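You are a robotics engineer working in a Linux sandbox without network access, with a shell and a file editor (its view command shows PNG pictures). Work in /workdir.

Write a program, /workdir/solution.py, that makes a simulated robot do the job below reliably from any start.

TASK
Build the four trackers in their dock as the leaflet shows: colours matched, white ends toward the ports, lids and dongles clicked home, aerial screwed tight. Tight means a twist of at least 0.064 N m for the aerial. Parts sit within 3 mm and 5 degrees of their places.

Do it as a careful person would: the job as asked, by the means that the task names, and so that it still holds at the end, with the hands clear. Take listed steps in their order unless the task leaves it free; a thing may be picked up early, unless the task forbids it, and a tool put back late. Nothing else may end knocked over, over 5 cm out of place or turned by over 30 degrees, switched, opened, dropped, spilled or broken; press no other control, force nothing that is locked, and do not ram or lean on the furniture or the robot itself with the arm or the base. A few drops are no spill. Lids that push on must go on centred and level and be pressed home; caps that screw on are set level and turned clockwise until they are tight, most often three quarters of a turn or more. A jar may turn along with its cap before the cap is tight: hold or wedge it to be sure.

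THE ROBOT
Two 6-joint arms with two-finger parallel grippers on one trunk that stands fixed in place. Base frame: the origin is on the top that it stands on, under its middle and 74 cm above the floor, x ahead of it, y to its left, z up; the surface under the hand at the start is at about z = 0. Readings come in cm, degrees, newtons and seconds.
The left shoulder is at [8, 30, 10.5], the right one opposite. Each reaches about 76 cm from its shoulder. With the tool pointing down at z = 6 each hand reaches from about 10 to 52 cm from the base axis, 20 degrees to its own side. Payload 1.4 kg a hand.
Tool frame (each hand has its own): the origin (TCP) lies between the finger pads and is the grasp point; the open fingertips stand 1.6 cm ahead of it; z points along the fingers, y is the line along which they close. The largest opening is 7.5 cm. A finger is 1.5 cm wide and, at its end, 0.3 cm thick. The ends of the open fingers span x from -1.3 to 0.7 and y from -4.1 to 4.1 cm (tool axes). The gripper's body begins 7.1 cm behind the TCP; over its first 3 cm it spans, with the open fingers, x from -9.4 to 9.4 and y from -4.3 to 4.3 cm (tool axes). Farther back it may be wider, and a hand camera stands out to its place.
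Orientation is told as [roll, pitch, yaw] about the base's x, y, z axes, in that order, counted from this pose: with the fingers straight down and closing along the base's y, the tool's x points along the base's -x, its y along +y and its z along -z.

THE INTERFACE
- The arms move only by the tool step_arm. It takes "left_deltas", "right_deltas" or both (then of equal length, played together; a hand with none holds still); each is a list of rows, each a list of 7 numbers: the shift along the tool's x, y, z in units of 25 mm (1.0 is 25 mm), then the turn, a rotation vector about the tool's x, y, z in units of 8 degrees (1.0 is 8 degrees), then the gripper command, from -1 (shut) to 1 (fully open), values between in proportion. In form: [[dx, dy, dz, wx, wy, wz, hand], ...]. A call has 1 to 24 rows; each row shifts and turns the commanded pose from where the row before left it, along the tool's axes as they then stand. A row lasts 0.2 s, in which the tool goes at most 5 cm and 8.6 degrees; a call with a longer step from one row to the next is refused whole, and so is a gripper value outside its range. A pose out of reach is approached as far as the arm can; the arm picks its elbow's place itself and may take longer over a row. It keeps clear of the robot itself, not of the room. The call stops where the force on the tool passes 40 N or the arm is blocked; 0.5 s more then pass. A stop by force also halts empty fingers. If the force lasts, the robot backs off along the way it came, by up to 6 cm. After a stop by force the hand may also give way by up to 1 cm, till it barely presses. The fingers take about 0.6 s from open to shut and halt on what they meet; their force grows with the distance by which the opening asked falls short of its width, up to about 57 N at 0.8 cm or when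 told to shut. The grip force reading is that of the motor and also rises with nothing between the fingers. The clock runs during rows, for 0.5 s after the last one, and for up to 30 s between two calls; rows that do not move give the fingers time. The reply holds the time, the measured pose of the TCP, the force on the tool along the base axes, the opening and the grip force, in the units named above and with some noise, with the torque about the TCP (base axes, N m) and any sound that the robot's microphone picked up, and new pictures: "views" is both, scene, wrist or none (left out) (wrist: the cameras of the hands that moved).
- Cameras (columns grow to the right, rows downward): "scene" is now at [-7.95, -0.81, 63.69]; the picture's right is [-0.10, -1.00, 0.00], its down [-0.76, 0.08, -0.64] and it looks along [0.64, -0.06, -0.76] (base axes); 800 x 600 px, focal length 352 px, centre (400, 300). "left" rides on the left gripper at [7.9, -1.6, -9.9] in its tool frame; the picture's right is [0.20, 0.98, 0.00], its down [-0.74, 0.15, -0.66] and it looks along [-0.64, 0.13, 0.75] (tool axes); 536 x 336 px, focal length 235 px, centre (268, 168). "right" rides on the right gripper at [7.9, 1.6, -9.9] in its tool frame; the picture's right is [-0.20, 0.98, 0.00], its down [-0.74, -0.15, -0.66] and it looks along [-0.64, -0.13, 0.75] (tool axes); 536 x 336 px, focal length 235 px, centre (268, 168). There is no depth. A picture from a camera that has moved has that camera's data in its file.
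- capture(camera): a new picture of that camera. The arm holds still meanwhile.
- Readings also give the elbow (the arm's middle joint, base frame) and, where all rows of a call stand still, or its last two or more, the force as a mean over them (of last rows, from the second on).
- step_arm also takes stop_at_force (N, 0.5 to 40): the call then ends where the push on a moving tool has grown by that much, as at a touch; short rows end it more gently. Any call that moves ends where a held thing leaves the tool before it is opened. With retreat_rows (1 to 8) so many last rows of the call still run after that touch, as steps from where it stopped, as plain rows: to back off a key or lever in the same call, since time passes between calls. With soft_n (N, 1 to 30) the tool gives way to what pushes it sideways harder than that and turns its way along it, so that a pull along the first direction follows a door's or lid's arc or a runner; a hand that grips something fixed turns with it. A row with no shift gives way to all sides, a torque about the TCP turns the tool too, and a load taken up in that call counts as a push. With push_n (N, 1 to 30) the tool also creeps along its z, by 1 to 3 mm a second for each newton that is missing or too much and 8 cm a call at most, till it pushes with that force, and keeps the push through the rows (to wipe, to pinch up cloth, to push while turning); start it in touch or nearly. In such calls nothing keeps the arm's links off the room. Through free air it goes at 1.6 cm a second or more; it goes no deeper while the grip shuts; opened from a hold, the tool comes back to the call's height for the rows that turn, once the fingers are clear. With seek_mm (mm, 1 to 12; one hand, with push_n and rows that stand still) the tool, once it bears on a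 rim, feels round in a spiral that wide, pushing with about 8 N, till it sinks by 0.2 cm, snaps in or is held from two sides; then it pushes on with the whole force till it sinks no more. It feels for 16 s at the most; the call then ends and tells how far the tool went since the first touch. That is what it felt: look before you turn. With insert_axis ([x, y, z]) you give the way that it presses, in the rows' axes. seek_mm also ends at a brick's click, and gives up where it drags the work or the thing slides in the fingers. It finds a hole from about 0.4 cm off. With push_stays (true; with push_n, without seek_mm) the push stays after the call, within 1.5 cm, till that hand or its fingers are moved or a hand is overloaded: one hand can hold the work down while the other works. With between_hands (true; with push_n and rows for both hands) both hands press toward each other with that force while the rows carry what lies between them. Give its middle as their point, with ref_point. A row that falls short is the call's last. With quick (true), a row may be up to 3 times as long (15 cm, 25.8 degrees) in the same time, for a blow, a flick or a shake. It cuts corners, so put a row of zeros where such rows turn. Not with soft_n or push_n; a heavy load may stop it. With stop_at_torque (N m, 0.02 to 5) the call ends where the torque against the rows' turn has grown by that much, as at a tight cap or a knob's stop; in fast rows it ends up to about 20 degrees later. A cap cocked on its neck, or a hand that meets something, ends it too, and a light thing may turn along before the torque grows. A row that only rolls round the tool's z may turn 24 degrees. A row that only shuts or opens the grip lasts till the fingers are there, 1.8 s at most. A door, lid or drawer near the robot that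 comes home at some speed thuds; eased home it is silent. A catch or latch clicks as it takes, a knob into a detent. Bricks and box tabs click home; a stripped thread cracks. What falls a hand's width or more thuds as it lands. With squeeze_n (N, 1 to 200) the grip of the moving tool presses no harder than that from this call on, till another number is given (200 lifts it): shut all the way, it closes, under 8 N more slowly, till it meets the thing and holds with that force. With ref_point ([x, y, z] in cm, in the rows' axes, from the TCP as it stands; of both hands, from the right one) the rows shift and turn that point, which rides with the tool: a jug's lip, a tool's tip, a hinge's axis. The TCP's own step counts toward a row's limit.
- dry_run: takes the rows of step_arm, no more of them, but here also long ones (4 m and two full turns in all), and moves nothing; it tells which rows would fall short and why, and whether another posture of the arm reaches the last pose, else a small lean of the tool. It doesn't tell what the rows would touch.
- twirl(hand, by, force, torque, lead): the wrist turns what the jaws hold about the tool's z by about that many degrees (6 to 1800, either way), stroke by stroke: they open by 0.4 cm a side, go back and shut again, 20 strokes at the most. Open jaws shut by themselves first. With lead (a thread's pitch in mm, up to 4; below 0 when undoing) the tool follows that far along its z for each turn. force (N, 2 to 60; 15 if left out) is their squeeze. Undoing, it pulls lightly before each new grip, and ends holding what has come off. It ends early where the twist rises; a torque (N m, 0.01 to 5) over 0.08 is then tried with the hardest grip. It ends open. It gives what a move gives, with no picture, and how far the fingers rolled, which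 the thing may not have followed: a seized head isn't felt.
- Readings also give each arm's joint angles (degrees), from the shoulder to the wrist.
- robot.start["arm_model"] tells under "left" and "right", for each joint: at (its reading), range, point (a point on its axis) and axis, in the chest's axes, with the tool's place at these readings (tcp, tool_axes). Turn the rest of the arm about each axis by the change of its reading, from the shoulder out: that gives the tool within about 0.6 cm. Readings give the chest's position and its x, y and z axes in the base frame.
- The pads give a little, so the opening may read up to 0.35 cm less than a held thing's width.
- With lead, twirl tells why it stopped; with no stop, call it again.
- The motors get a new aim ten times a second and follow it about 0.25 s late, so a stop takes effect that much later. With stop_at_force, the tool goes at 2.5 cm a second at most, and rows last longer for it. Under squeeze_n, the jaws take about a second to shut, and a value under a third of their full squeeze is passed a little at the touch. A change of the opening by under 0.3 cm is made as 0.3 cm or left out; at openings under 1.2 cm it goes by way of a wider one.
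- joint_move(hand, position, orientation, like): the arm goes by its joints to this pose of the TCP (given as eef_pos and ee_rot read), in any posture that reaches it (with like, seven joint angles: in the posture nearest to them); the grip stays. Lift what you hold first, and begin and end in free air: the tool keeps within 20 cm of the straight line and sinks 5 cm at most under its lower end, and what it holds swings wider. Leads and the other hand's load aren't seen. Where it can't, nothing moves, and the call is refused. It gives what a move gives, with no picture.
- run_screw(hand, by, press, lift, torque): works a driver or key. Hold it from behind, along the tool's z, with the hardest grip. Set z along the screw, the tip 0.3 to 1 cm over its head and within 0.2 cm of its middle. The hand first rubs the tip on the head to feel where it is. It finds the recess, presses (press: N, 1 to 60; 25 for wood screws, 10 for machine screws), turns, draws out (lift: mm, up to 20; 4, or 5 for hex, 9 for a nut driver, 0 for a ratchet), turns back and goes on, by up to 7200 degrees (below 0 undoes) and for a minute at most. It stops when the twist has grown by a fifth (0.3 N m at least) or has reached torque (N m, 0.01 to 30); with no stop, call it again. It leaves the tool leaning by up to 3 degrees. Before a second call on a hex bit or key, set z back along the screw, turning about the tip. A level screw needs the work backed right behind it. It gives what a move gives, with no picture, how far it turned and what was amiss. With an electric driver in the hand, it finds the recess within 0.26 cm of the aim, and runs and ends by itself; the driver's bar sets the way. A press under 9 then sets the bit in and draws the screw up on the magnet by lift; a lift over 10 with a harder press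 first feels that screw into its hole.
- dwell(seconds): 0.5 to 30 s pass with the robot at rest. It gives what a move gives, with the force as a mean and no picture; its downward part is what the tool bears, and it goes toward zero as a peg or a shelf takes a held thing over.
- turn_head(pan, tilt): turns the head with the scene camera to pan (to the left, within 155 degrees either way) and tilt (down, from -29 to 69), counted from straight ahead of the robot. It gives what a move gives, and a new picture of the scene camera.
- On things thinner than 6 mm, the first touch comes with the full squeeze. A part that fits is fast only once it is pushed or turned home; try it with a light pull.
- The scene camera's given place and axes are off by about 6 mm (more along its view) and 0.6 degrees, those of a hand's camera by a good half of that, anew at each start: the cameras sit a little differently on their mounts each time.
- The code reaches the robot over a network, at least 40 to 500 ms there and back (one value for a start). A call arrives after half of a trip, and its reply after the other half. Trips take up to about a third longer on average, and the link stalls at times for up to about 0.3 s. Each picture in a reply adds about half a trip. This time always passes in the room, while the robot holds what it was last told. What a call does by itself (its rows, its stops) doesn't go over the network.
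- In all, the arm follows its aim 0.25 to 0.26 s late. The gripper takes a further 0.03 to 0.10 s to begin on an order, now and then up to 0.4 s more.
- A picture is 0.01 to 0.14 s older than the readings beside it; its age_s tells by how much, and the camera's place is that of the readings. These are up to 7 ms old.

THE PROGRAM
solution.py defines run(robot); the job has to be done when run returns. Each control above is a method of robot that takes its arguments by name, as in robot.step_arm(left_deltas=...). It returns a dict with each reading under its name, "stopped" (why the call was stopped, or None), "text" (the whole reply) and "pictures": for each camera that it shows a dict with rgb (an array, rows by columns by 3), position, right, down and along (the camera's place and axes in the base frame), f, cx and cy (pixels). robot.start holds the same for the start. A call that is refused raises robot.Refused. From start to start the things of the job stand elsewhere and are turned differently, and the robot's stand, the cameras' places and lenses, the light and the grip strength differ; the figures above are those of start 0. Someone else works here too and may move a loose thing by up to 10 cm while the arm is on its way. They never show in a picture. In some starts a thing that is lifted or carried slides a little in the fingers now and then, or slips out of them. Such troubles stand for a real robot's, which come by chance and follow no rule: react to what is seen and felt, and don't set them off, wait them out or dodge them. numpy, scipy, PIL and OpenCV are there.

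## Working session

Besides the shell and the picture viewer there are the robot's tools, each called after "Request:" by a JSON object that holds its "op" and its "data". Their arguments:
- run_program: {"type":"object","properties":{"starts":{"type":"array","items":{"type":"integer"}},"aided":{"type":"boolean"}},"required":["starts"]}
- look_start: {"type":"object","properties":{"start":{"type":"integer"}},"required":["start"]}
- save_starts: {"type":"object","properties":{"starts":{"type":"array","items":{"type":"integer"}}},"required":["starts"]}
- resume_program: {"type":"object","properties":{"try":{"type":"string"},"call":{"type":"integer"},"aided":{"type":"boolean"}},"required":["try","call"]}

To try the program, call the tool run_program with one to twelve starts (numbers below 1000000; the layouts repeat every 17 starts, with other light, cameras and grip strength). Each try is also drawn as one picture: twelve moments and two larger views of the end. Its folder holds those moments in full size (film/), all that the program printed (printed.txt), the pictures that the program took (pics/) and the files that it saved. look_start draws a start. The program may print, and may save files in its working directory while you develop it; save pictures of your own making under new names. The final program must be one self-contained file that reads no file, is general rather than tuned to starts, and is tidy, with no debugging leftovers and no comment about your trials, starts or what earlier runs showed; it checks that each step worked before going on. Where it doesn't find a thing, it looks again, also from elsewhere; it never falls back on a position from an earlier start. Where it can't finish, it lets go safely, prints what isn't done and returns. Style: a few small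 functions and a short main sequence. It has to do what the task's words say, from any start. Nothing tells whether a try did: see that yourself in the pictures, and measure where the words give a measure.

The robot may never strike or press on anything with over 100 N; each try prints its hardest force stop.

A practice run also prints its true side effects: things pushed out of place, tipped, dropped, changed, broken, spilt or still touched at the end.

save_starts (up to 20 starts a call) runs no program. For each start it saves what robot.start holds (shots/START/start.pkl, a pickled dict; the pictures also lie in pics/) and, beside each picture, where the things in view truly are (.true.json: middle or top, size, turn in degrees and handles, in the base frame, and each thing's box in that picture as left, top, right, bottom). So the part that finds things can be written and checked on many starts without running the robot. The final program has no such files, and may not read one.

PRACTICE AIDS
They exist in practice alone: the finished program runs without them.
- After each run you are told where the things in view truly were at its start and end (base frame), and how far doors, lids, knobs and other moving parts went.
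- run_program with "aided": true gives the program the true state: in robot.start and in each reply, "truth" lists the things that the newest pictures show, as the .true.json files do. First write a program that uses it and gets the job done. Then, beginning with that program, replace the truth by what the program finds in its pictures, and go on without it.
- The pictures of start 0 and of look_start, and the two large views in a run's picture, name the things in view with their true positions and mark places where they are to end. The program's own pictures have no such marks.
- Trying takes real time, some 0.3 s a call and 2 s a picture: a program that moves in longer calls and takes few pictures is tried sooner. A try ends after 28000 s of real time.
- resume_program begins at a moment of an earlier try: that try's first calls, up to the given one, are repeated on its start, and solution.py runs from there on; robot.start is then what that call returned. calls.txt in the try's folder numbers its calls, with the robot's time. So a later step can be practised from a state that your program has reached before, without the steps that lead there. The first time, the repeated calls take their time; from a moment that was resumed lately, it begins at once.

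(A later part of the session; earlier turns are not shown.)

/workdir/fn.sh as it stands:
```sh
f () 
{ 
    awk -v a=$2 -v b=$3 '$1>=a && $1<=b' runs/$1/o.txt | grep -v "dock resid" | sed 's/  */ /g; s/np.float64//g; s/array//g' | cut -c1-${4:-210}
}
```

Request:
{"op": "run_program", "data": {"starts": [276,277,278,279,280,281,282,283,284,285], "aided": true}}

```text
start 276: the program ran to its end; ended at 1310 s after 467 calls; force stops 0; side effects: none; picture: runs/068_start276/film.png
truly, at the start (base frame, cm): charging dock middle [31.4, -15.8, 1.8], turned -86.0 degrees; red tracker shell middle [45.7, -11.1, 1.0], turned 82.0 degrees; battery middle [48.7, 25.9, 0.8], turned 35.0 degrees; yellow tracker shell middle [14.9, -3.0, 1.0], turned 108.0 degrees; battery middle [12.0, 17.0, 0.8], turned -39.0 degrees; green tracker shell middle [12.8, -13.1, 1.0], turned 34.0 degrees; battery middle [44.7, -2.4, 0.8], turned -36.0 degrees; blue tracker shell middle [46.1, 6.9, 1.0], turned -33.0 degrees; battery middle [30.0, 13.8, 0.8], turned -119.0 degrees; tracker lid middle [15.9, -22.8, 0.7], turned 65.0 degrees; red dongle middle [22.9, -52.0, 0.6], turned 24.0 degrees; tracker lid middle [27.2, -41.1, 0.7], turned 38.0 degrees; yellow dongle middle [28.6, -53.7, 0.6], turned 95.0 degrees; tracker lid middle [44.7, -32.7, 0.7], turned 80.0 degrees; green dongle middle [16.4, -30.4, 0.6], turned -165.0 degrees; tracker lid middle [45.2, -43.6, 0.7], turned -177.0 degrees
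truly, at the end (base frame, cm): charging dock middle [31.4, -15.8, 1.8], turned -86.0 degrees; red tracker shell middle [28.5, -5.5, 3.0], turned -86.0 degrees; yellow tracker shell middle [29.0, -12.5, 3.0], turned -86.0 degrees; green tracker shell middle [29.5, -19.4, 3.0], turned -86.0 degrees; blue tracker shell middle [30.0, -26.4, 3.0], turned -86.0 degrees; tracker lid middle [28.5, -5.5, 4.3], turned 94.0 degrees; red dongle middle [35.1, -5.0, 3.8], turned 94.0 degrees; tracker lid middle [29.0, -12.5, 4.3], turned 94.0 degrees; yellow dongle middle [35.6, -12.0, 3.8], turned 94.0 degrees; tracker lid middle [29.5, -19.4, 4.3], turned -86.0 degrees; green dongle middle [36.1, -19.0, 3.8], turned -86.0 degrees; tracker lid middle [30.0, -26.4, 4.3], turned 94.0 degrees; blue dongle middle [36.6, -26.0, 3.8], turned 94.0 degrees; aerial middle [35.8, -15.5, 6.9], turned -176.0 degrees
186 Trying again: it has slipped from the fingers.
233 Trying again: it is not under the hand.
467 All four trackers are built.
calls 467 fitted 17 real 921s

start 277: the program ran to its end; ended at 1285 s after 457 calls; force stops 0; side effects: none; picture: runs/068_start277/film.png
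truly, at the start (base frame, cm): charging dock middle [37.5, -19.6, 1.8], turned -77.0 degrees; red tracker shell middle [39.7, 4.2, 1.0], turned 9.0 degrees; battery middle [31.3, 4.4, 0.8], turned 60.0 degrees; yellow tracker shell middle [12.2, -12.8, 1.0], turned -174.0 degrees; battery middle [35.5, 17.9, 0.8], turned 158.0 degrees; green tracker shell middle [39.4, 29.0, 1.0], turned -16.0 degrees; battery middle [50.5, 21.9, 0.8], turned 28.0 degrees; blue tracker shell middle [9.5, 14.7, 1.0], turned -146.0 degrees; battery middle [13.9, -0.9, 0.8], turned -32.0 degrees; tracker lid middle [19.1, -43.4, 0.7], turned 84.0 degrees; red dongle middle [49.5, -64.8, 0.6], turned 75.0 degrees; tracker lid middle [28.2, -44.3, 0.7], turned -89.0 degrees; yellow dongle middle [38.9, -46.0, 0.6], turned -104.0 degrees; tracker lid middle [20.0, -22.7, 0.7], turned -119.0 degrees; green dongle middle [48.7, -51.0, 0.6], turned -106.0 degrees; tracker lid middle [8.9, -48.0, 0.7], turned -119.0 degrees
truly, at the end (base frame, cm): charging dock middle [37.5, -19.6, 1.8], turned -77.0 degrees; red tracker shell middle [33.0, -9.9, 3.0], turned -77.0 degrees; battery middle [34.4, -16.7, 3.8], turned -77.0 degrees; yellow tracker shell middle [34.5, -16.7, 3.0], turned -77.0 degrees; battery middle [32.7, -9.9, 3.8], turned -77.0 degrees; green tracker shell middle [36.0, -23.4, 3.0], turned -77.0 degrees; battery middle [37.5, -30.3, 3.8], turned -77.0 degrees; blue tracker shell middle [37.7, -30.3, 3.0], turned -77.0 degrees; battery middle [35.9, -23.5, 3.8], turned -77.0 degrees; tracker lid middle [33.0, -9.9, 4.3], turned 103.0 degrees; red dongle middle [39.4, -8.4, 3.8], turned -77.0 degrees; tracker lid middle [37.7, -30.3, 4.3], turned -77.0 degrees; yellow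 dongle middle [41.0, -15.2, 3.8], turned -77.0 degrees; tracker lid middle [34.5, -16.7, 4.3], turned 103.0 degrees; green dongle middle [42.5, -22.0, 3.8], turned -77.0 degrees; tracker lid middle [36.0, -23.4, 4.3], turned -77.0 degrees
457 All four trackers are built.
calls 457 fitted 17 real 836s

start 278: the program ran to its end; ended at 1255 s after 468 calls; force stops 0; side effects: none; picture: runs/068_start278/film.png
truly, at the start (base frame, cm): charging dock middle [32.5, -21.6, 1.8], turned -92.0 degrees; red tracker shell middle [19.3, -26.5, 1.0], turned 9.0 degrees; battery middle [21.4, -11.5, 0.8], turned 46.0 degrees; yellow tracker shell middle [30.8, 32.0, 1.0], turned -11.0 degrees; battery middle [16.8, 1.8, 0.8], turned -45.0 degrees; green tracker shell middle [48.2, 13.5, 1.0], turned -180.0 degrees; battery middle [31.9, 7.8, 0.8], turned -115.0 degrees; blue tracker shell middle [41.2, 1.6, 1.0], turned -102.0 degrees; battery middle [36.3, 15.8, 0.8], turned -67.0 degrees; tracker lid middle [33.9, -49.5, 0.7], turned 10.0 degrees; red dongle middle [31.4, -40.4, 0.6], turned 136.0 degrees; tracker lid middle [17.8, -42.9, 0.7], turned 82.0 degrees; yellow dongle middle [47.2, -24.5, 0.6], turned 76.0 degrees; tracker lid middle [46.3, -13.9, 0.7], turned -38.0 degrees; green dongle middle [50.8, -48.8, 0.6], turned 97.0 degrees; tracker lid middle [43.1, -41.6, 0.7], turned -39.0 degrees
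truly, at the end (base frame, cm): charging dock middle [32.5, -21.6, 1.8], turned -92.0 degrees; red tracker shell middle [30.7, -11.1, 3.0], turned -92.0 degrees; battery middle [29.7, -32.0, 3.8], turned -91.0 degrees; yellow tracker shell middle [30.4, -18.1, 3.0], turned -92.0 degrees; battery middle [30.1, -25.0, 3.8], turned -92.0 degrees; green tracker shell middle [30.2, -25.0, 3.0], turned -92.0 degrees; battery middle [30.2, -18.1, 3.8], turned -92.0 degrees; blue tracker shell middle [29.9, -32.0, 3.0], turned -92.0 degrees; battery middle [30.5, -11.0, 3.8], turned -92.0 degrees; tracker lid middle [29.9, -32.0, 4.3], turned 88.0 degrees; red dongle middle [37.2, -11.3, 3.8], turned 88.0 degrees; tracker lid middle [30.7, -11.1, 4.3], turned 88.0 degrees; yellow dongle middle [37.0, -18.2, 3.8], turned -92.0 degrees; tracker lid middle [30.4, -18.1, 4.3], turned 88.0 degrees; green dongle middle [36.8, -25.2, 3.8], turned -93.0 degrees; tracker lid middle [30.2, -25.0, 4.3], turned -92.0 degrees
302 Trying again: it is not under the hand.
468 All four trackers are built.
calls 468 fitted 17 real 903s

start 279: the program ran to its end; ended at 2233 s after 630 calls; force stops 0; side effects: none; picture: runs/068_start279/film.png
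truly, at the start (base frame, cm): charging dock middle [31.2, -10.2, 1.8], turned 137.0 degrees; red tracker shell middle [-4.4, 11.1, 1.0], turned -16.0 degrees; battery middle [12.4, 4.6, 0.8], turned -175.0 degrees; yellow tracker shell middle [32.6, -30.1, 1.0], turned 62.0 degrees; battery middle [6.3, 11.8, 0.8], turned -157.0 degrees; green tracker shell middle [19.9, 18.1, 1.0], turned -126.0 degrees; battery middle [-1.5, -9.1, 0.8], turned -32.0 degrees; blue tracker shell middle [13.5, -19.3, 1.0], turned -139.0 degrees; battery middle [45.2, -5.5, 0.8], turned -73.0 degrees; tracker lid middle [48.6, -34.4, 0.7], turned -48.0 degrees; red dongle middle [47.2, -20.7, 0.6], turned -134.0 degrees; tracker lid middle [38.2, -46.1, 0.7], turned -114.0 degrees; yellow dongle middle [65.1, -25.3, 0.6], turned 102.0 degrees; tracker lid middle [31.5, 7.3, 0.7], turned -132.0 degrees; green dongle middle [28.9, -37.8, 0.6], turned -162.0 degrees; tracker lid middle [54.8, -17.8, 0.7], turned 43.0 degrees
truly, at the end (base frame, cm): charging dock middle [31.2, -10.2, 1.8], turned 137.0 degrees; red tracker shell middle [40.4, -15.9, 3.0], turned 137.0 degrees; battery middle [12.3, 5.2, 0.8], turned -176.0 degrees; yellow tracker shell middle [35.3, -11.0, 3.0], turned 137.0 degrees; battery middle [25.3, -1.2, 3.8], turned 137.0 degrees; green tracker shell middle [30.2, -6.3, 3.0], turned 137.0 degrees; battery middle [0.5, -9.7, 0.8], turned -26.0 degrees; blue tracker shell middle [25.1, -1.5, 3.0], turned 137.0 degrees; battery middle [30.3, -6.2, 3.8], turned 137.0 degrees; tracker lid middle [48.6, -34.4, 0.7], turned -48.0 degrees; red dongle middle [47.2, -20.7, 0.6], turned -134.0 degrees; tracker lid middle [38.2, -46.1, 0.7], turned -114.0 degrees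; yellow dongle middle [65.1, -25.3, 0.6], turned 102.0 degrees; tracker lid middle [31.5, 7.3, 0.7], turned -132.0 degrees; green dongle middle [28.9, -37.8, 0.6], turned -162.0 degrees; tracker lid middle [54.8, -17.8, 0.7], turned 43.0 degrees
117 Trying again: the fingers did not close on it.
138 Trying again: the fingers did not close on it.
159 Trying again: the fingers did not close on it.
240 Trying again: the fingers did not close on it.
280 Trying again: the fingers did not close on it.
301 Trying again: the fingers did not close on it.
321 Trying again: the fingers did not close on it.
342 Trying again: the fingers did not close on it.
364 Trying again: the fingers did not close on it.
415 Trying again: the fingers did not close on it.
436 Trying again: the fingers did not close on it.
459 Trying again: the fingers did not close on it.
483 Trying again: the fingers did not close on it.
506 Trying again: the fingers did not close on it.
528 Trying again: the fingers did not close on it.
551 Trying again: the fingers did not close on it.
575 Trying again: the fingers did not close on it.
598 Trying again: the fingers did not close on it.
623 Stopped, because the fingers did not close on it.
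630 Not done: red battery, yellow battery, red lid, yellow lid, green lid, blue lid, red dongle, yellow dongle, green dongle, blue dongle
calls 630 fitted 7 real 1398s

start 280: the program ran to its end; ended at 1290 s after 471 calls; force stops 0; side effects: none; picture: runs/068_start280/film.png
truly, at the start (base frame, cm): charging dock middle [31.3, -23.3, 1.8], turned -91.0 degrees; red tracker shell middle [32.7, 1.2, 1.0], turned 90.0 degrees; battery middle [40.1, 17.0, 0.8], turned -153.0 degrees; yellow tracker shell middle [59.0, 14.0, 1.0], turned 158.0 degrees; battery middle [15.4, -24.3, 0.8], turned 138.0 degrees; green tracker shell middle [45.0, -26.9, 1.0], turned -72.0 degrees; battery middle [16.3, -4.8, 0.8], turned 56.0 degrees; blue tracker shell middle [32.7, 18.5, 1.0], turned -113.0 degrees; battery middle [43.6, -4.1, 0.8], turned 164.0 degrees; tracker lid middle [17.7, -32.7, 0.7], turned 106.0 degrees; red dongle middle [54.9, -53.9, 0.6], turned 12.0 degrees; yellow dongle middle [13.8, -43.9, 0.6], turned -46.0 degrees; tracker lid middle [42.8, -35.8, 0.7], turned -177.0 degrees; green dongle middle [32.0, -57.7, 0.9], turned -43.0 degrees; tracker lid middle [20.9, -60.4, 0.7], turned 79.0 degrees; blue dongle middle [48.4, -52.5, 0.6], turned 60.0 degrees
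truly, at the end (base frame, cm): charging dock middle [31.4, -23.3, 1.8], turned -91.0 degrees; red tracker shell middle [29.4, -12.8, 3.0], turned -91.0 degrees; battery middle [29.0, -19.7, 3.8], turned -91.0 degrees; yellow tracker shell middle [29.3, -19.7, 3.0], turned -91.0 degrees; battery middle [29.2, -12.8, 3.8], turned -91.0 degrees; green tracker shell middle [29.1, -26.8, 3.0], turned -91.0 degrees; blue tracker shell middle [29.0, -33.8, 3.0], turned -91.0 degrees; battery middle [28.9, -26.8, 3.8], turned -91.0 degrees; tracker lid middle [29.4, -12.8, 4.3], turned -91.0 degrees; red dongle middle [35.9, -12.9, 3.8], turned -92.0 degrees; tracker lid middle [29.3, -19.7, 4.3], turned 89.0 degrees; yellow dongle middle [35.8, -19.9, 3.8], turned 88.0 degrees; tracker lid middle [29.1, -26.8, 4.3], turned 89.0 degrees; green dongle middle [35.7, -26.9, 3.8], turned -91.0 degrees; tracker lid middle [29.0, -33.8, 4.3], turned 89.0 degrees; blue dongle middle [35.6, -33.9, 3.8], turned -91.0 degrees
175 Trying again: the right arm stopped: out of reach.
471 All four trackers are built.
calls 471 fitted 17 real 898s

start 281: the program ran to its end; ended at 1518 s after 510 calls; force stops 0; side effects: none; picture: runs/068_start281/film.png
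truly, at the start (base frame, cm): charging dock middle [25.3, -9.5, 1.8], turned -4.0 degrees; red tracker shell middle [43.9, 6.9, 1.0], turned 67.0 degrees; battery middle [26.4, 26.3, 0.8], turned -138.0 degrees; yellow tracker shell middle [17.4, 10.5, 1.0], turned -75.0 degrees; battery middle [38.3, 30.0, 0.8], turned -130.0 degrees; green tracker shell middle [57.9, 16.3, 1.0], turned -117.0 degrees; battery middle [42.6, 19.1, 0.8], turned 120.0 degrees; blue tracker shell middle [53.9, 26.3, 1.0], turned 164.0 degrees; battery middle [21.3, 35.5, 0.8], turned -94.0 degrees; tracker lid middle [45.8, -52.0, 0.7], turned -125.0 degrees; red dongle middle [46.5, -28.9, 0.6], turned 98.0 degrees; tracker lid middle [38.5, -29.4, 0.7], turned -22.0 degrees; yellow dongle middle [44.1, -40.5, 0.6], turned 30.0 degrees; tracker lid middle [46.0, -7.6, 0.7], turned -110.0 degrees; green dongle middle [26.4, -21.6, 0.6], turned -161.0 degrees; tracker lid middle [29.9, -29.1, 0.7], turned -84.0 degrees
truly, at the end (base frame, cm): charging dock middle [25.3, -9.5, 1.8], turned -4.0 degrees; red tracker shell middle [14.6, -11.0, 3.0], turned -4.0 degrees; yellow tracker shell middle [21.6, -11.4, 3.0], turned -4.0 degrees; battery middle [35.5, -12.6, 3.8], turned -4.0 degrees; green tracker shell middle [28.6, -11.9, 3.0], turned -4.0 degrees; blue tracker shell middle [35.5, -12.5, 3.0], turned -4.0 degrees; battery middle [28.6, -12.0, 3.8], turned -4.0 degrees; tracker lid middle [28.6, -11.9, 4.3], turned -4.0 degrees; red dongle middle [15.1, -4.4, 3.8], turned -4.0 degrees; tracker lid middle [14.6, -11.0, 4.3], turned -4.0 degrees; yellow dongle middle [22.1, -4.8, 3.8], turned 176.0 degrees; tracker lid middle [35.5, -12.5, 4.3], turned 176.0 degrees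; green dongle middle [29.1, -5.3, 3.8], turned -4.0 degrees; tracker lid middle [21.6, -11.4, 4.3], turned 176.0 degrees; blue dongle middle [36.0, -5.8, 3.8], turned -4.0 degrees; aerial middle [25.6, -5.1, 6.9], turned 89.0 degrees
300 Trying again: it does not go in.
510 All four trackers are built.
calls 510 fitted 17 real 1010s

start 282: the program ran to its end; ended at 1595 s after 494 calls; force stops 0; side effects: none; picture: runs/068_start282/film.png
truly, at the start (base frame, cm): charging dock middle [35.5, -23.3, 1.8], turned -91.0 degrees; red tracker shell middle [12.9, -14.5, 1.0], turned 151.0 degrees; battery middle [33.6, 0.0, 0.8], turned 85.0 degrees; yellow tracker shell middle [23.0, -9.1, 1.0], turned 167.0 degrees; battery middle [50.4, 17.6, 0.8], turned -162.0 degrees; green tracker shell middle [40.4, 26.4, 1.0], turned -110.0 degrees; battery middle [21.0, 5.8, 0.8], turned -66.0 degrees; blue tracker shell middle [37.3, 8.8, 1.0], turned -107.0 degrees; battery middle [23.9, 14.9, 0.8], turned -148.0 degrees; tracker lid middle [47.1, -19.0, 0.7], turned 84.0 degrees; red dongle middle [39.4, -72.0, 0.6], turned -166.0 degrees; tracker lid middle [20.8, -36.0, 0.7], turned 0.0 degrees; yellow dongle middle [52.7, -56.9, 0.6], turned -28.0 degrees; tracker lid middle [20.7, -61.7, 0.7], turned -113.0 degrees; green dongle middle [28.1, -50.9, 0.6], turned -30.0 degrees; tracker lid middle [43.8, -47.8, 0.7], turned 129.0 degrees
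truly, at the end (base frame, cm): charging dock middle [35.5, -23.3, 1.8], turned -91.0 degrees; red tracker shell middle [33.4, -12.8, 3.0], turned -91.0 degrees; yellow tracker shell middle [33.4, -19.8, 3.0], turned -91.0 degrees; battery middle [33.3, -12.8, 3.8], turned -91.0 degrees; green tracker shell middle [33.2, -26.8, 3.0], turned -91.0 degrees; battery middle [33.0, -26.8, 3.8], turned -91.0 degrees; blue tracker shell middle [33.1, -33.8, 3.0], turned -91.0 degrees; battery middle [33.2, -19.8, 3.8], turned -91.0 degrees; tracker lid middle [33.4, -19.8, 4.3], turned 89.0 degrees; red dongle middle [40.1, -12.9, 3.8], turned -91.0 degrees; tracker lid middle [33.1, -33.8, 4.3], turned -91.0 degrees; yellow dongle middle [39.9, -19.9, 3.8], turned -91.0 degrees; tracker lid middle [33.2, -26.8, 4.3], turned -91.0 degrees; green dongle middle [39.8, -26.9, 3.8], turned 89.0 degrees; tracker lid middle [33.4, -12.8, 4.3], turned 89.0 degrees; blue dongle middle [39.6, -33.9, 3.8], turned 89.0 degrees
68 Trying again: it does not go in.
494 All four trackers are built.
calls 494 fitted 17 real 968s

start 283: the program ran to its end; ended at 1276 s after 434 calls; force stops 0; side effects: none; picture: runs/068_start283/film.png
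truly, at the start (base frame, cm): charging dock middle [27.5, 25.0, 1.8], turned -5.0 degrees; red tracker shell middle [27.4, 4.9, 1.0], turned 19.0 degrees; yellow tracker shell middle [17.9, 54.0, 1.0], turned -128.0 degrees; battery middle [36.5, 40.6, 0.8], turned -55.0 degrees; green tracker shell middle [49.5, 54.4, 1.0], turned -63.0 degrees; battery middle [17.6, 69.0, 0.8], turned 61.0 degrees; blue tracker shell middle [27.8, 44.5, 1.0], turned 168.0 degrees; battery middle [32.1, 64.3, 0.8], turned 50.0 degrees; tracker lid middle [40.2, -9.2, 0.7], turned -72.0 degrees; red dongle middle [13.4, -13.7, 0.6], turned 138.0 degrees; tracker lid middle [51.0, -30.4, 0.7], turned -4.0 degrees; yellow dongle middle [16.2, 6.6, 0.6], turned -14.0 degrees; tracker lid middle [44.4, 7.0, 0.7], turned 140.0 degrees; green dongle middle [18.1, -4.3, 0.6], turned -26.0 degrees; tracker lid middle [61.2, -16.3, 0.7], turned -102.0 degrees; blue dongle middle [11.2, 2.6, 0.6], turned -171.0 degrees
truly, at the end (base frame, cm): charging dock middle [27.5, 25.0, 1.8], turned -5.0 degrees; red tracker shell middle [16.9, 23.8, 3.0], turned -5.0 degrees; yellow tracker shell middle [23.9, 23.1, 3.0], turned -5.0 degrees; green tracker shell middle [30.8, 22.4, 3.0], turned -5.0 degrees; blue tracker shell middle [37.8, 21.8, 3.0], turned -5.0 degrees; tracker lid middle [23.9, 23.1, 4.3], turned -6.0 degrees; red dongle middle [17.4, 30.3, 3.8], turned -5.0 degrees; tracker lid middle [37.8, 21.8, 4.3], turned -5.0 degrees; yellow dongle middle [24.4, 29.7, 3.8], turned 175.0 degrees; tracker lid middle [16.9, 23.8, 4.3], turned -5.0 degrees; green dongle middle [31.4, 29.0, 3.8], turned -6.0 degrees; tracker lid middle [30.8, 22.4, 4.3], turned -5.0 degrees; blue dongle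 middle [38.3, 28.4, 3.8], turned -6.0 degrees; aerial middle [27.9, 29.3, 6.9], turned -92.0 degrees; dongle holder middle [35.3, -18.9, 0.9], turned -91.0 degrees; spirit level middle [20.5, -50.5, 0.9], turned 7.0 degrees
434 All four trackers are built.
calls 434 fitted 17 real 836s

start 284: the program ran to its end; ended at 1427 s after 522 calls; force stops 0; side effects: none; picture: runs/068_start284/film.png
truly, at the start (base frame, cm): charging dock middle [31.1, -27.0, 1.8], turned -174.0 degrees; red tracker shell middle [53.0, 12.7, 1.0], turned -105.0 degrees; battery middle [8.9, -8.3, 0.8], turned 38.0 degrees; yellow tracker shell middle [19.5, 24.1, 1.0], turned 75.0 degrees; battery middle [41.2, 13.6, 0.8], turned 133.0 degrees; green tracker shell middle [38.2, 3.6, 1.0], turned 39.0 degrees; battery middle [35.6, 27.1, 0.8], turned -50.0 degrees; blue tracker shell middle [26.8, -2.9, 1.0], turned -118.0 degrees; battery middle [36.6, -14.5, 0.8], turned -147.0 degrees; tracker lid middle [14.7, -42.8, 0.7], turned -163.0 degrees; red dongle middle [21.5, -61.1, 0.6], turned 39.0 degrees; tracker lid middle [22.6, -51.4, 0.7], turned -101.0 degrees; yellow dongle middle [37.6, -39.0, 0.6], turned 157.0 degrees; tracker lid middle [44.5, -43.2, 0.7], turned -52.0 degrees; green dongle middle [22.3, -44.3, 0.6], turned -2.0 degrees; tracker lid middle [61.4, -56.3, 0.7], turned 87.0 degrees
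truly, at the end (base frame, cm): charging dock middle [31.1, -27.0, 1.8], turned -174.0 degrees; red tracker shell middle [41.3, -23.6, 3.0], turned -174.0 degrees; battery middle [27.5, -25.1, 3.8], turned -174.0 degrees; yellow tracker shell middle [34.3, -24.4, 3.0], turned -174.0 degrees; battery middle [34.2, -24.2, 3.8], turned -174.0 degrees; green tracker shell middle [27.5, -25.2, 3.0], turned -174.0 degrees; battery middle [41.4, -23.4, 3.8], turned -174.0 degrees; blue tracker shell middle [20.4, -25.9, 3.0], turned -173.0 degrees; tracker lid middle [27.5, -25.2, 4.3], turned -173.0 degrees; red dongle middle [42.0, -30.3, 3.8], turned -174.0 degrees; tracker lid middle [20.4, -25.9, 4.3], turned -173.0 degrees; yellow dongle middle [35.1, -30.9, 3.8], turned -173.0 degrees; tracker lid middle [34.3, -24.4, 4.3], turned 7.0 degrees; green dongle middle [28.1, -31.7, 3.8], turned 6.0 degrees; tracker lid middle [41.3, -23.6, 4.3], turned 6.0 degrees; blue dongle middle [21.2, -32.5, 3.8], turned -174.0 degrees
238 Trying again: it does not go in.
522 All four trackers are built.
calls 522 fitted 17 real 958s

start 285: the program ran to its end; ended at 1276 s after 453 calls; force stops 0; side effects: none; picture: runs/068_start285/film.png
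truly, at the start (base frame, cm): charging dock middle [17.9, -14.5, 1.8], turned -180.0 degrees; red tracker shell middle [25.7, -3.4, 1.0], turned -92.0 degrees; battery middle [46.8, 16.3, 0.8], turned 40.0 degrees; yellow tracker shell middle [47.4, 27.9, 1.0], turned 61.0 degrees; battery middle [25.6, 11.3, 0.8], turned 93.0 degrees; green tracker shell middle [14.2, 14.2, 1.0], turned 98.0 degrees; battery middle [29.0, 4.1, 0.8], turned 167.0 degrees; blue tracker shell middle [52.1, 8.6, 1.0], turned 91.0 degrees; battery middle [43.6, -15.2, 0.8], turned -89.0 degrees; tracker lid middle [47.5, -62.3, 0.7], turned 58.0 degrees; red dongle middle [44.2, -29.0, 0.6], turned -83.0 degrees; tracker lid middle [31.5, -31.3, 0.7], turned -177.0 degrees; yellow dongle middle [24.6, -58.0, 0.6], turned -120.0 degrees; tracker lid middle [45.0, -21.7, 0.7], turned -81.0 degrees; green dongle middle [47.9, -48.4, 0.6], turned 117.0 degrees; tracker lid middle [32.0, -47.0, 0.7], turned -65.0 degrees
truly, at the end (base frame, cm): charging dock middle [18.0, -12.7, 1.8], turned -178.0 degrees; red tracker shell middle [28.3, -10.2, 3.0], turned -178.0 degrees; battery middle [21.4, -10.3, 3.8], turned -178.0 degrees; yellow tracker shell middle [21.4, -10.5, 3.0], turned -178.0 degrees; green tracker shell middle [14.5, -10.7, 3.0], turned -178.0 degrees; battery middle [14.5, -10.6, 3.8], turned -178.0 degrees; blue tracker shell middle [7.4, -11.0, 3.0], turned -178.0 degrees; battery middle [7.4, -10.8, 3.8], turned -178.0 degrees; tracker lid middle [28.3, -10.2, 4.3], turned -178.0 degrees; red dongle middle [28.6, -16.8, 3.8], turned 2.0 degrees; tracker lid middle [14.5, -10.7, 4.3], turned 2.0 degrees; yellow dongle middle [21.6, -17.0, 3.8], turned 2.0 degrees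; tracker lid middle [21.4, -10.5, 4.3], turned 2.0 degrees; green dongle middle [14.6, -17.3, 3.8], turned -178.0 degrees; tracker lid middle [7.4, -11.0, 4.3], turned 2.0 degrees; blue dongle middle [7.7, -17.5, 3.8], turned -178.0 degrees
453 All four trackers are built.
calls 453 fitted 17 real 868s
```

```bash
cd /workdir; . ./fn.sh; grep -h "took w\|did not close" runs/068_start279/o.txt | grep -v "install\|PRINT" | sed 's/  */ /g' | head -24; f 068_start279 104 120 200; grep -n "'take'\|took" dbg.py
```

```text
 37 135 took w 1.48 of 1.52 40.3
 80 333 took w 5.93 of 5.98 43.0
 117 443 !! take the fingers did not close on it
 138 518 !! take the fingers did not close on it
 159 597 !! take the fingers did not close on it
 181 672 took w 5.15 of 5.98 42.6
 193 699 took w 4.33 of 4.36 42.5
 214 756 took w 4.28 of 4.36 44.8
 229 802 took w 5.94 of 5.98 44.2
 240 832 !! take the fingers did not close on it
 262 906 took w 4.27 of 4.36 45.4
 280 958 !! take the fingers did not close on it
 301 1035 !! take the fingers did not close on it
 321 1106 !! take the fingers did not close on it
 342 1180 !! take the fingers did not close on it
 364 1258 !! take the fingers did not close on it
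 387 1340 took w 3.88 of 3.96 45.5
 402 1384 took w 2.90 of 2.96 40.8
 415 1423 !! take the fingers did not close on it
 436 1504 !! take the fingers did not close on it
 459 1588 !! take the fingers did not close on it
 483 1683 !! take the fingers did not close on it
 506 1769 !! take the fingers did not close on it
 528 1857 !! take the fingers did not close on it
 105 408 sight 0.71 mm [-2.3, 0.1, -1.8] deg [-0.1, 1.1, -0.0] true-est in dock [-0.8, 0.3, 0.3] tilt 1/0 im26 
 106 411 sight 0.70 mm [0.0, 0.0, 0.0] deg [-0.1, 0.1, 0.0] true-est in dock [-0.8, 0.4, -0.5] tilt 1/0 im27 
 107 413 sight 0.65 mm [0.0, -0.0, 0.0] deg [-0.0, 0.0, 0.0] true-est in dock [-1.0, -0.2, -0.1] tilt 1/0 im28 
 109 424 feel_in True mm [0.2, 0.7, 1.7] deg [0.2, 0.2, -0.2] push 4.3
 112 428 INSPECT ('shell', 'green') ok agreed 0.85 mm [0.1, 0.3, 0.0] deg [0.4, -0.4, 0.0] TRUE off [-1.1, 0.3, -0.3] yaw 0 tilt 0 im29
 112 428 === install ('shell', 'blue') 10.5 real 289s
 112 428 plan 0.7s right ('shell', 'blue') [ 13.1 -19.6 0.8] q0.85 yaw 180 tilt 8 8 cost 0.6 [10.5 -2.2] 
 114 437 notice im30 gone [] new []
 115 439 straddle q0.86 mm [0.1, 0.5, 0.3] deg [0.1, 0.1, -0.2] im31
 116 441 land True 0 open 7.5 mm [0.4, -0.5, 0.4] deg [0.1, 0.1, -0.1] z/cmd -0.3/-1.4/-0N
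 116 441 straddle moved mm [0.1, 0.5, 0.3] deg [0.1, 0.1, -0.2] true-est [2.6, 5.0, 0.2] yaw -139/-140 tilt 0 landed mm [0.4, -0.5, 0.4] deg [0.1, 0.1, -0.1]
 117 443 !! take the fingers did not close on it
 117 443 !! install the fingers did not close on it
 117 443 PRINT Trying again: the fingers did not close on it.
 117 443 recover
87:wrap(prog,'take',None,lambda r,x,c,m:say('took w %.2f of %.2f'%(m.arm.read('width'),m.grasp.width),m.arm.read('grip_force')))
119:        if len(rows)>3 and R.random()<(.15 if 'take' in who else .6 if 'travel' in who else .4):
```

```bash
cd /workdir && . ./fn.sh; f 068_start279 117 196 170 | grep -v "sight \|!! inst\|recover\|PRINT\|notice" | head -40; cat > solution.py <<'E'
def run(robot):
    print(robot.start['right_width'])
    r=robot.step_arm(right_deltas=[[0,0,0,0,0,0,-1]],squeeze_n=45); print(r['text'])
    for i in range(3):
        r=robot.step_arm(right_deltas=[[0,0,0,0,0,0,-1]],views='wrist' if i==2 else 'none'); print(r['time'],r['right_width'],r['right_grip_force'])
E
```

```text
 117 443 !! take the fingers did not close on it
 121 450 anchor: tool off command mm [4.2, -1.9, 2.5] deg [-0.1, 0.3, -0.2] lean 66.4
 122 450 anchor: tool off command mm [4.1, 1.3, 1.6] deg [-0.5, 0.8, -0.0] lean 61.5
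 128 474 dock not seen im32
 128 474 FALLEN 10.6s ('shell', 'blue') merit 0.74 table [ 13.81 -20.32 0.93] up [0. 0. 1.] from [ 1. -1.] true-est [0.9, 4.2, 0.7] yaw -139/-138 tilt 0 im33 im34 im35
 134 498 survey 16 dock mm [-2.1, 4.6, 0.0] deg [0.0, 0.0, -0.7] lid:0.82 ydon:0.97 bat:0.76 lid:0.95 bat:0.75 rshe:0.74 lid:0.92 bat:0.91 rdon:0.90 lid:0.90 bshe:0.87 bd
 134 498 === install ('shell', 'blue') 10.5 real 344s
 134 498 plan 0.4s right ('shell', 'blue') [ 13.5 -20.2 0.8] q0.87 yaw 180 tilt 8 8 cost 5.6 [10.5 -2.2] 
 136 515 straddle q0.86 mm [-0.2, 1.2, 0.3] deg [0.1, 0.0, -0.3] im37
 137 517 land True 0 open 7.5 mm [-1.3, 0.1, 0.2] deg [-0.1, 0.0, -0.2] z/cmd -0.4/-2.1/1N
 137 517 straddle moved mm [-0.2, 1.2, 0.3] deg [0.1, 0.0, -0.3] true-est [2.2, 4.0, 0.0] yaw -139/-140 tilt 0 landed mm [-1.3, 0.1, 0.2] deg [-0.1, 0.0, -0.2]
 138 518 !! take the fingers did not close on it
 142 525 anchor: tool off command mm [0.0, -0.1, -0.1] deg [0.1, 0.0, 0.0] lean 66.4
 143 526 anchor: tool off command mm [3.0, 0.8, 1.5] deg [-0.3, 1.1, 0.2] lean 61.5
 146 534 wander 0.3s [[95.0, -23.0, 136.0, 73.0, 110.0, -85.0], [82.0, -15.0, 109.0, 59.0, 104.0, 13.0], [6.0, -32.0, 130.0, 53.0, 63.0, 93.0], [3.0, -19.0, 128.0, 82.0, 
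 149 550 dock not seen im38
 149 550 FALLEN 9.8s ('shell', 'blue') merit 0.44 table [ 13.66 -20.44 0.93] up [0. 0. 1.] from [ 0. -0.] true-est [2.4, 4.4, 0.7] yaw -139/-142 tilt 0 im39 im40 im41
 155 575 survey 16 dock mm [-2.0, 4.6, 0.0] deg [0.0, 0.0, -0.7] bat:0.83 lid:0.81 bat:0.76 lid:0.96 bat:0.73 lid:0.92 rshe:0.72 ydon:0.91 lid:0.90 rdon:0.89 bat:0.83 bsh
 155 575 === install ('shell', 'blue') 10.5 real 409s
 155 575 plan 0.5s right ('shell', 'blue') [ 13.5 -20.3 0.8] q0.82 yaw 180 tilt 8 8 cost 5.0 [10.5 -2.2] 
 157 593 straddle q0.86 mm [-0.4, 1.2, 0.3] deg [0.1, 0.0, -0.3] im43
 158 595 land True 0 open 7.5 mm [-0.1, -0.2, -0.2] deg [-0.1, 0.2, -0.0] z/cmd 0.2/-2.5/2N
 158 595 straddle moved mm [-0.4, 1.2, 0.3] deg [0.1, 0.0, -0.3] true-est [2.2, 4.2, -0.0] yaw -139/-140 tilt 0 landed mm [-0.1, -0.2, -0.2] deg [-0.1, 0.2, -0.0]
 159 597 !! take the fingers did not close on it
 163 604 anchor: tool off command mm [-0.0, 0.1, -0.0] deg [-0.0, -0.0, 0.0] lean 66.4
 164 604 anchor: tool off command mm [3.4, -0.9, 3.6] deg [0.0, 1.0, 0.2] lean 61.6
 170 626 FALLEN 11.2s ('shell', 'blue') merit 0.70 table [ 13.76 -20.38 0.93] up [0. 0. 1.] from [ 0. -0.] true-est [2.4, 2.8, 0.7] yaw -139/-141 tilt 0 im44 im45 im46
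 176 650 survey 16 dock mm [-2.0, 4.5, 0.0] deg [0.0, 0.0, -0.6] lid:0.80 lid:0.96 bat:0.75 bat:0.74 rshe:0.73 lid:0.91 bat:0.91 lid:0.89 ydon:0.89 rdon:0.88 bshe:0.85 bd
 176 650 === install ('shell', 'blue') 10.5 real 470s
 176 650 plan 1.1s right ('shell', 'blue') [ 13.6 -20.4 0.8] q0.85 yaw 180 tilt 16 16 cost 3.6 ASIDE [19.5 9. ] up [-0. -0. 1.]->[0. 0. 1.]
 178 667 straddle q0.79 mm [-0.1, 0.7, 0.5] deg [0.0, 0.0, -0.2] im48
 179 669 land True 0 open 7.5 mm [-0.3, 0.0, -0.9] deg [-0.0, 0.4, -0.1] z/cmd 0.8/-1.8/0N
 179 669 straddle moved mm [-0.1, 0.7, 0.5] deg [0.0, 0.0, -0.2] true-est [2.0, 4.2, -0.5] yaw -139/-140 tilt 0 landed mm [-0.3, 0.0, -0.9] deg [-0.0, 0.4, -0.1]
 181 672 took w 5.15 of 5.98 42.6
 181 672 set down [19.5 9. 0.93]
 186 681 plan 1.7s left ('shell', 'blue') [19.5 9. 0.9] q1.00 yaw 90 tilt 0 0 cost 0.3 [10.5 -2.2] 
 189 693 straddle q0.60 mm [-0.8, -0.7, -0.3] deg [-0.1, -0.0, 0.4] im50
 191 696 land True 1 open 6.8 mm [-0.3, -0.0, 1.2] deg [-0.0, 0.1, 0.0] z/cmd 1.4/-3.4/0N -1.2/-4.5/-1N
 191 696 straddle moved mm [-0.8, -0.7, -0.3] deg [-0.1, -0.0, 0.4] true-est [0.1, 2.8, 2.3] yaw 151/150 tilt 0 landed mm [-0.3, -0.0, 1.2] deg [-0.0, 0.1, 0.0]
 193 699 took w 4.33 of 4.36 42.5
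```

Request:
{"op": "resume_program", "data": {"try": "068_start279", "call": 116, "aided": true}}

```text
start 279: the program ran to its end; ended at 445 s after 4 calls; force stops 0; side effects: dock shell blue is still touched; picture: runs/069_start279/film.png
truly, at the start (base frame, cm): charging dock middle [31.2, -10.2, 1.8], turned 137.0 degrees; red tracker shell middle [-4.4, 11.1, 1.0], turned -16.0 degrees; battery middle [12.4, 4.6, 0.8], turned -175.0 degrees; yellow tracker shell middle [32.6, -30.1, 1.0], turned 62.0 degrees; battery middle [6.3, 11.8, 0.8], turned -157.0 degrees; green tracker shell middle [19.9, 18.1, 1.0], turned -126.0 degrees; battery middle [-1.5, -9.1, 0.8], turned -32.0 degrees; blue tracker shell middle [13.5, -19.3, 1.0], turned -139.0 degrees; battery middle [45.2, -5.5, 0.8], turned -73.0 degrees; tracker lid middle [48.6, -34.4, 0.7], turned -48.0 degrees; red dongle middle [47.2, -20.7, 0.6], turned -134.0 degrees; tracker lid middle [38.2, -46.1, 0.7], turned -114.0 degrees; yellow dongle middle [65.1, -25.3, 0.6], turned 102.0 degrees; tracker lid middle [31.5, 7.3, 0.7], turned -132.0 degrees; green dongle middle [28.9, -37.8, 0.6], turned -162.0 degrees; tracker lid middle [54.8, -17.8, 0.7], turned 43.0 degrees
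truly, at the end (base frame, cm): charging dock middle [31.2, -10.2, 1.8], turned 137.0 degrees; red tracker shell middle [-4.4, 11.1, 1.0], turned -16.0 degrees; battery middle [12.4, 4.6, 0.8], turned -175.0 degrees; yellow tracker shell middle [32.6, -30.1, 1.0], turned 62.0 degrees; battery middle [6.3, 11.8, 0.8], turned -157.0 degrees; green tracker shell middle [30.2, -6.3, 3.0], turned 137.0 degrees; battery middle [-1.5, -9.1, 0.8], turned -32.0 degrees; blue tracker shell middle [13.5, -19.4, 1.0], turned -138.0 degrees; battery middle [45.2, -5.5, 0.8], turned -73.0 degrees; tracker lid middle [48.6, -34.4, 0.7], turned -48.0 degrees; red dongle middle [47.2, -20.7, 0.6], turned -134.0 degrees; yellow dongle middle [65.1, -25.3, 0.6], turned 102.0 degrees; tracker lid middle [31.5, 7.3, 0.7], turned -132.0 degrees; green dongle middle [28.9, -37.8, 0.6], turned -162.0 degrees; tracker lid middle [54.8, -17.8, 0.7], turned 43.0 degrees; blue dongle middle [47.7, -47.3, 0.6], turned 157.0 degrees
7.5
time: 442.9
left_eef_pos: [31.83, 29.83, 39.55]
left_ee_rot: [-0.4, -63.7, 0.5]
left_force: [0.3, -0.1, 0.9]
left_mean force: [0.09, -0.32, 0.88]
left_moment: [0.0, 0.02, -0.02]
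left_width: 6.83
left_grip_force: 0.2
left_joint angles: [0.9, -25.5, 0.0, 77.5, 64.3, 90.9, 0.6]
left_elbow: [-3.42, 30.1, 34.29]
right_eef_pos: [12.98, -18.71, 3.52]
right_ee_rot: [2.6, 7.0, 38.5]
right_force: [1.2, 0.5, 3.2]
right_mean force: [-0.16, 0.08, 1.64]
right_moment: [-0.02, -0.11, 0.03]
right_width: 5.17
right_grip_force: 44.2
right_joint angles: [49.7, -11.5, 0.0, 137.6, 60.4, 86.1, 11.2]
right_elbow: [3.9, -32.5, 36.4]
right joints allow a turn about the tool's z of: [100.0, 0.0]
chest position: [-0.02, 0.01, 10.5]
chest axes: [[1.0, 0.0, 0.0], [0.0, 1.0, 0.0], [0.0, 0.0, 1.0]]
head pan, tilt: [-0.1, 52.1]
443.6 5.17 44.5
444.4 5.17 44.0
445.1 5.17 44.6
```

```bash
cd /workdir && ls runs/069_start279/pics runs/069_start279/film; python3 - <<'E'
import cv2,glob,numpy as np
a=cv2.imread(glob.glob('/workdir/runs/069_start279/pics/*right.png')[-1]); 
b=cv2.imread('/workdir/runs/068_start279/ov/031.jpg')
a=cv2.resize(a,(b.shape[1],b.shape[0]))
cv2.imwrite('/workdir/v/a.png',np.hstack([b,a]))
E
grep "dock resid" runs/068_start279/o.txt | head -40 | sed 's/  */ /g' | awk '{print}' | cut -c1-100 | sed -n 1,26p
```

```text
runs/069_start279/film:
00_0s.png
01_16s.png
02_45s.png
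03_61s.png
04_81s.png
05_102s.png
06_124s.png
07_150s.png
08_268s.png
09_333s.png
10_393s.png
11_445s.png

runs/069_start279/pics:
152_right.json
152_right.png
 7 18 dock resid mm [0.4, 0.2, 0.6] deg [0.1, -0.1, 0.0] step 0.86
 7 18 dock resid mm [0.5, 0.3, 0.7] deg [-0.1, -0.2, 0.0] step 1.74
 7 18 dock resid mm [0.3, 0.0, 0.5] deg [0.0, -0.1, 0.0] step 0.20
 9 34 dock resid mm [-0.1, -0.1, 0.0] deg [0.0, -0.0, 0.0] step 2.31
 11 42 dock resid mm [-0.3, 0.1, -0.0] deg [0.1, -0.0, 0.1] step 2.53
 12 45 dock resid mm [-0.3, 0.0, 0.2] deg [-0.0, 0.0, 0.1] step 1.18
 13 50 dock resid mm [-0.1, 0.6, -0.4] deg [-0.1, 0.0, -0.1] step 0.60
 15 58 dock resid mm [-0.6, 0.0, 0.7] deg [-0.0, 0.2, 0.2] step 0.67
 16 61 dock resid mm [0.2, 0.3, -0.4] deg [-0.1, 0.0, -0.1] step 0.75
 18 70 dock resid mm [0.0, -0.0, 0.1] deg [0.0, -0.0, -0.0] step 2.10
 20 77 dock resid mm [0.3, -0.2, -0.6] deg [0.1, 0.1, -0.2] step 2.51
 21 81 dock resid mm [-0.4, 0.8, -0.3] deg [-0.0, -0.1, 0.1] step 1.70
 22 84 dock resid mm [-0.4, 1.3, 0.4] deg [0.2, -0.1, -0.1] step 1.17
 24 92 dock resid mm [0.5, 0.0, 0.1] deg [0.1, 0.0, 0.1] step 0.52
 25 96 dock resid mm [1.5, 0.9, 0.8] deg [0.1, 0.1, 0.2] step 1.05
 31 112 dock resid mm [-0.0, -0.0, 0.0] deg [-0.0, -0.0, 0.0] step 0.03
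 31 112 dock resid mm [0.3, 0.2, 0.5] deg [-0.0, -0.1, 0.0] step 0.09
 31 112 dock resid mm [0.2, -0.0, 0.4] deg [-0.0, -0.1, 0.0] step 0.05
 38 139 dock resid mm [2.0, -0.6, -0.7] deg [0.0, 0.2, 0.1] step 1.44
 39 142 dock resid mm [0.7, 0.2, -1.0] deg [0.0, 0.2, -0.1] step 0.60
 40 144 dock resid mm [0.2, 0.1, -0.7] deg [-0.0, 0.1, -0.1] step 0.25
 45 158 dock resid mm [0.4, -0.6, -0.0] deg [0.1, 0.2, 0.0] step 0.40
 46 161 dock resid mm [-1.7, 0.1, 0.3] deg [0.1, -0.1, -0.1] step 0.67
 53 214 dock resid mm [-0.2, -0.2, 0.4] deg [0.1, -0.1, 0.1] step 0.15
 61 275 dock resid mm [-1.7, 0.1, 0.2] deg [0.1, -0.1, -0.1] step 0.37
 68 297 dock resid mm [0.2, -0.0, 0.2] deg [0.1, -0.1, 0.3] step 0.04
```

View /workdir/v/a.png

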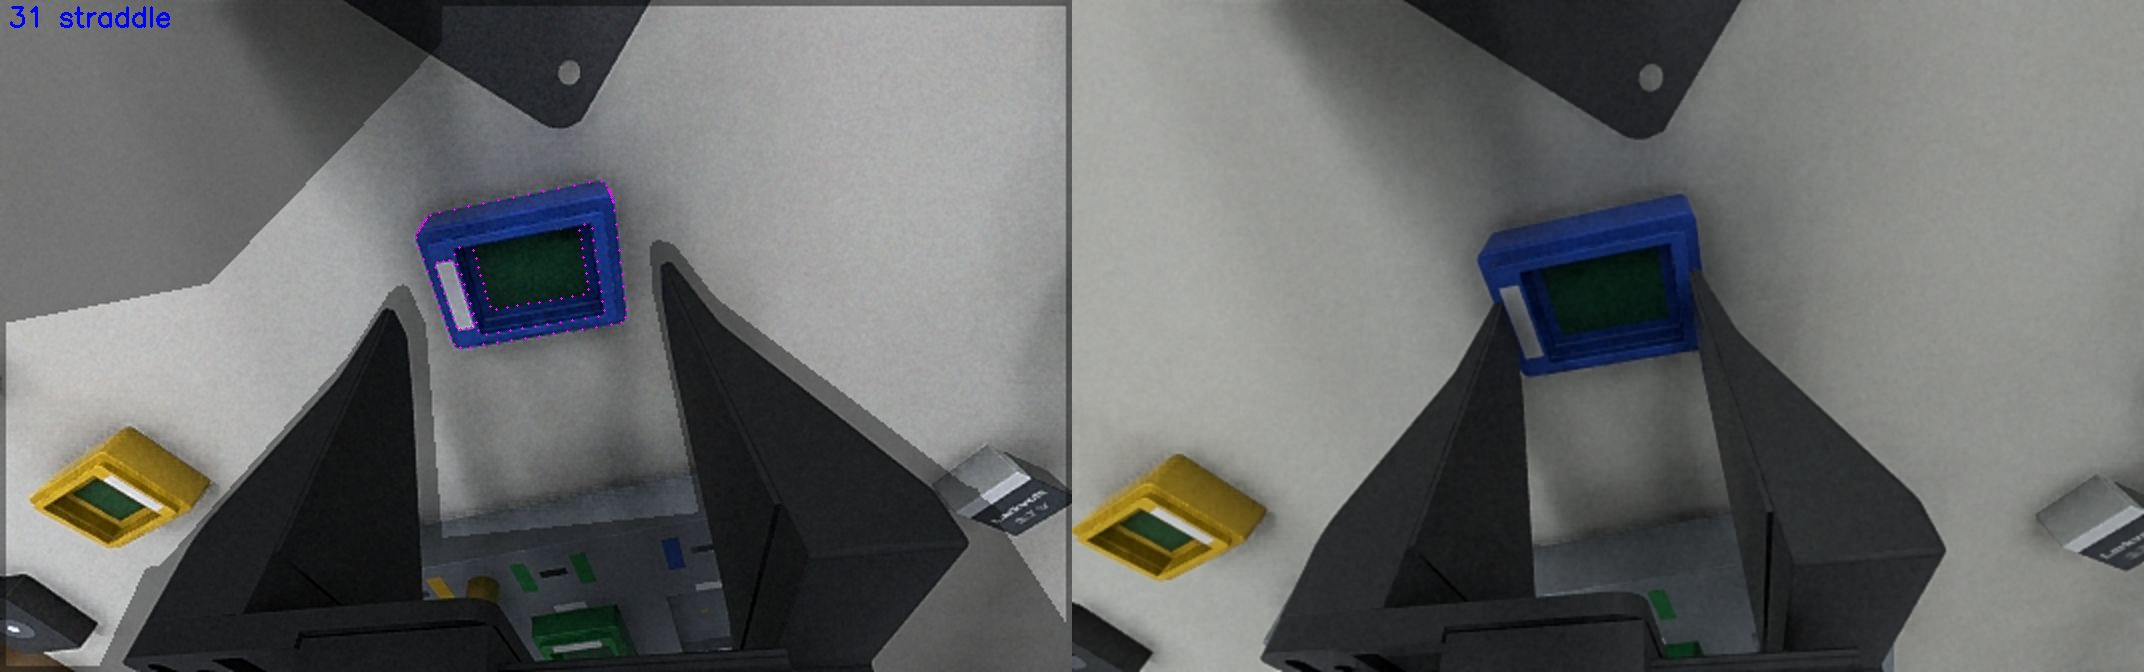

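Request:
{"op": "save_starts", "data": {"starts": [279,276,277,278,280,281,282,283,284,285]}}

```text
shots/279: start.pkl, pics/000_scene.true.json, pics/000_right.true.json, pics/000_left.true.json
shots/276: start.pkl, pics/000_scene.true.json, pics/000_right.true.json, pics/000_left.true.json
shots/277: start.pkl, pics/000_scene.true.json, pics/000_right.true.json, pics/000_left.true.json
shots/278: start.pkl, pics/000_scene.true.json, pics/000_right.true.json, pics/000_left.true.json
shots/280: start.pkl, pics/000_scene.true.json, pics/000_right.true.json, pics/000_left.true.json
shots/281: start.pkl, pics/000_scene.true.json, pics/000_right.true.json, pics/000_left.true.json
shots/282: start.pkl, pics/000_scene.true.json, pics/000_right.true.json, pics/000_left.true.json
shots/283: start.pkl, pics/000_scene.true.json, pics/000_right.true.json, pics/000_left.true.json
shots/284: start.pkl, pics/000_scene.true.json, pics/000_right.true.json, pics/000_left.true.json
shots/285: start.pkl, pics/000_scene.true.json, pics/000_right.true.json, pics/000_left.true.json
```

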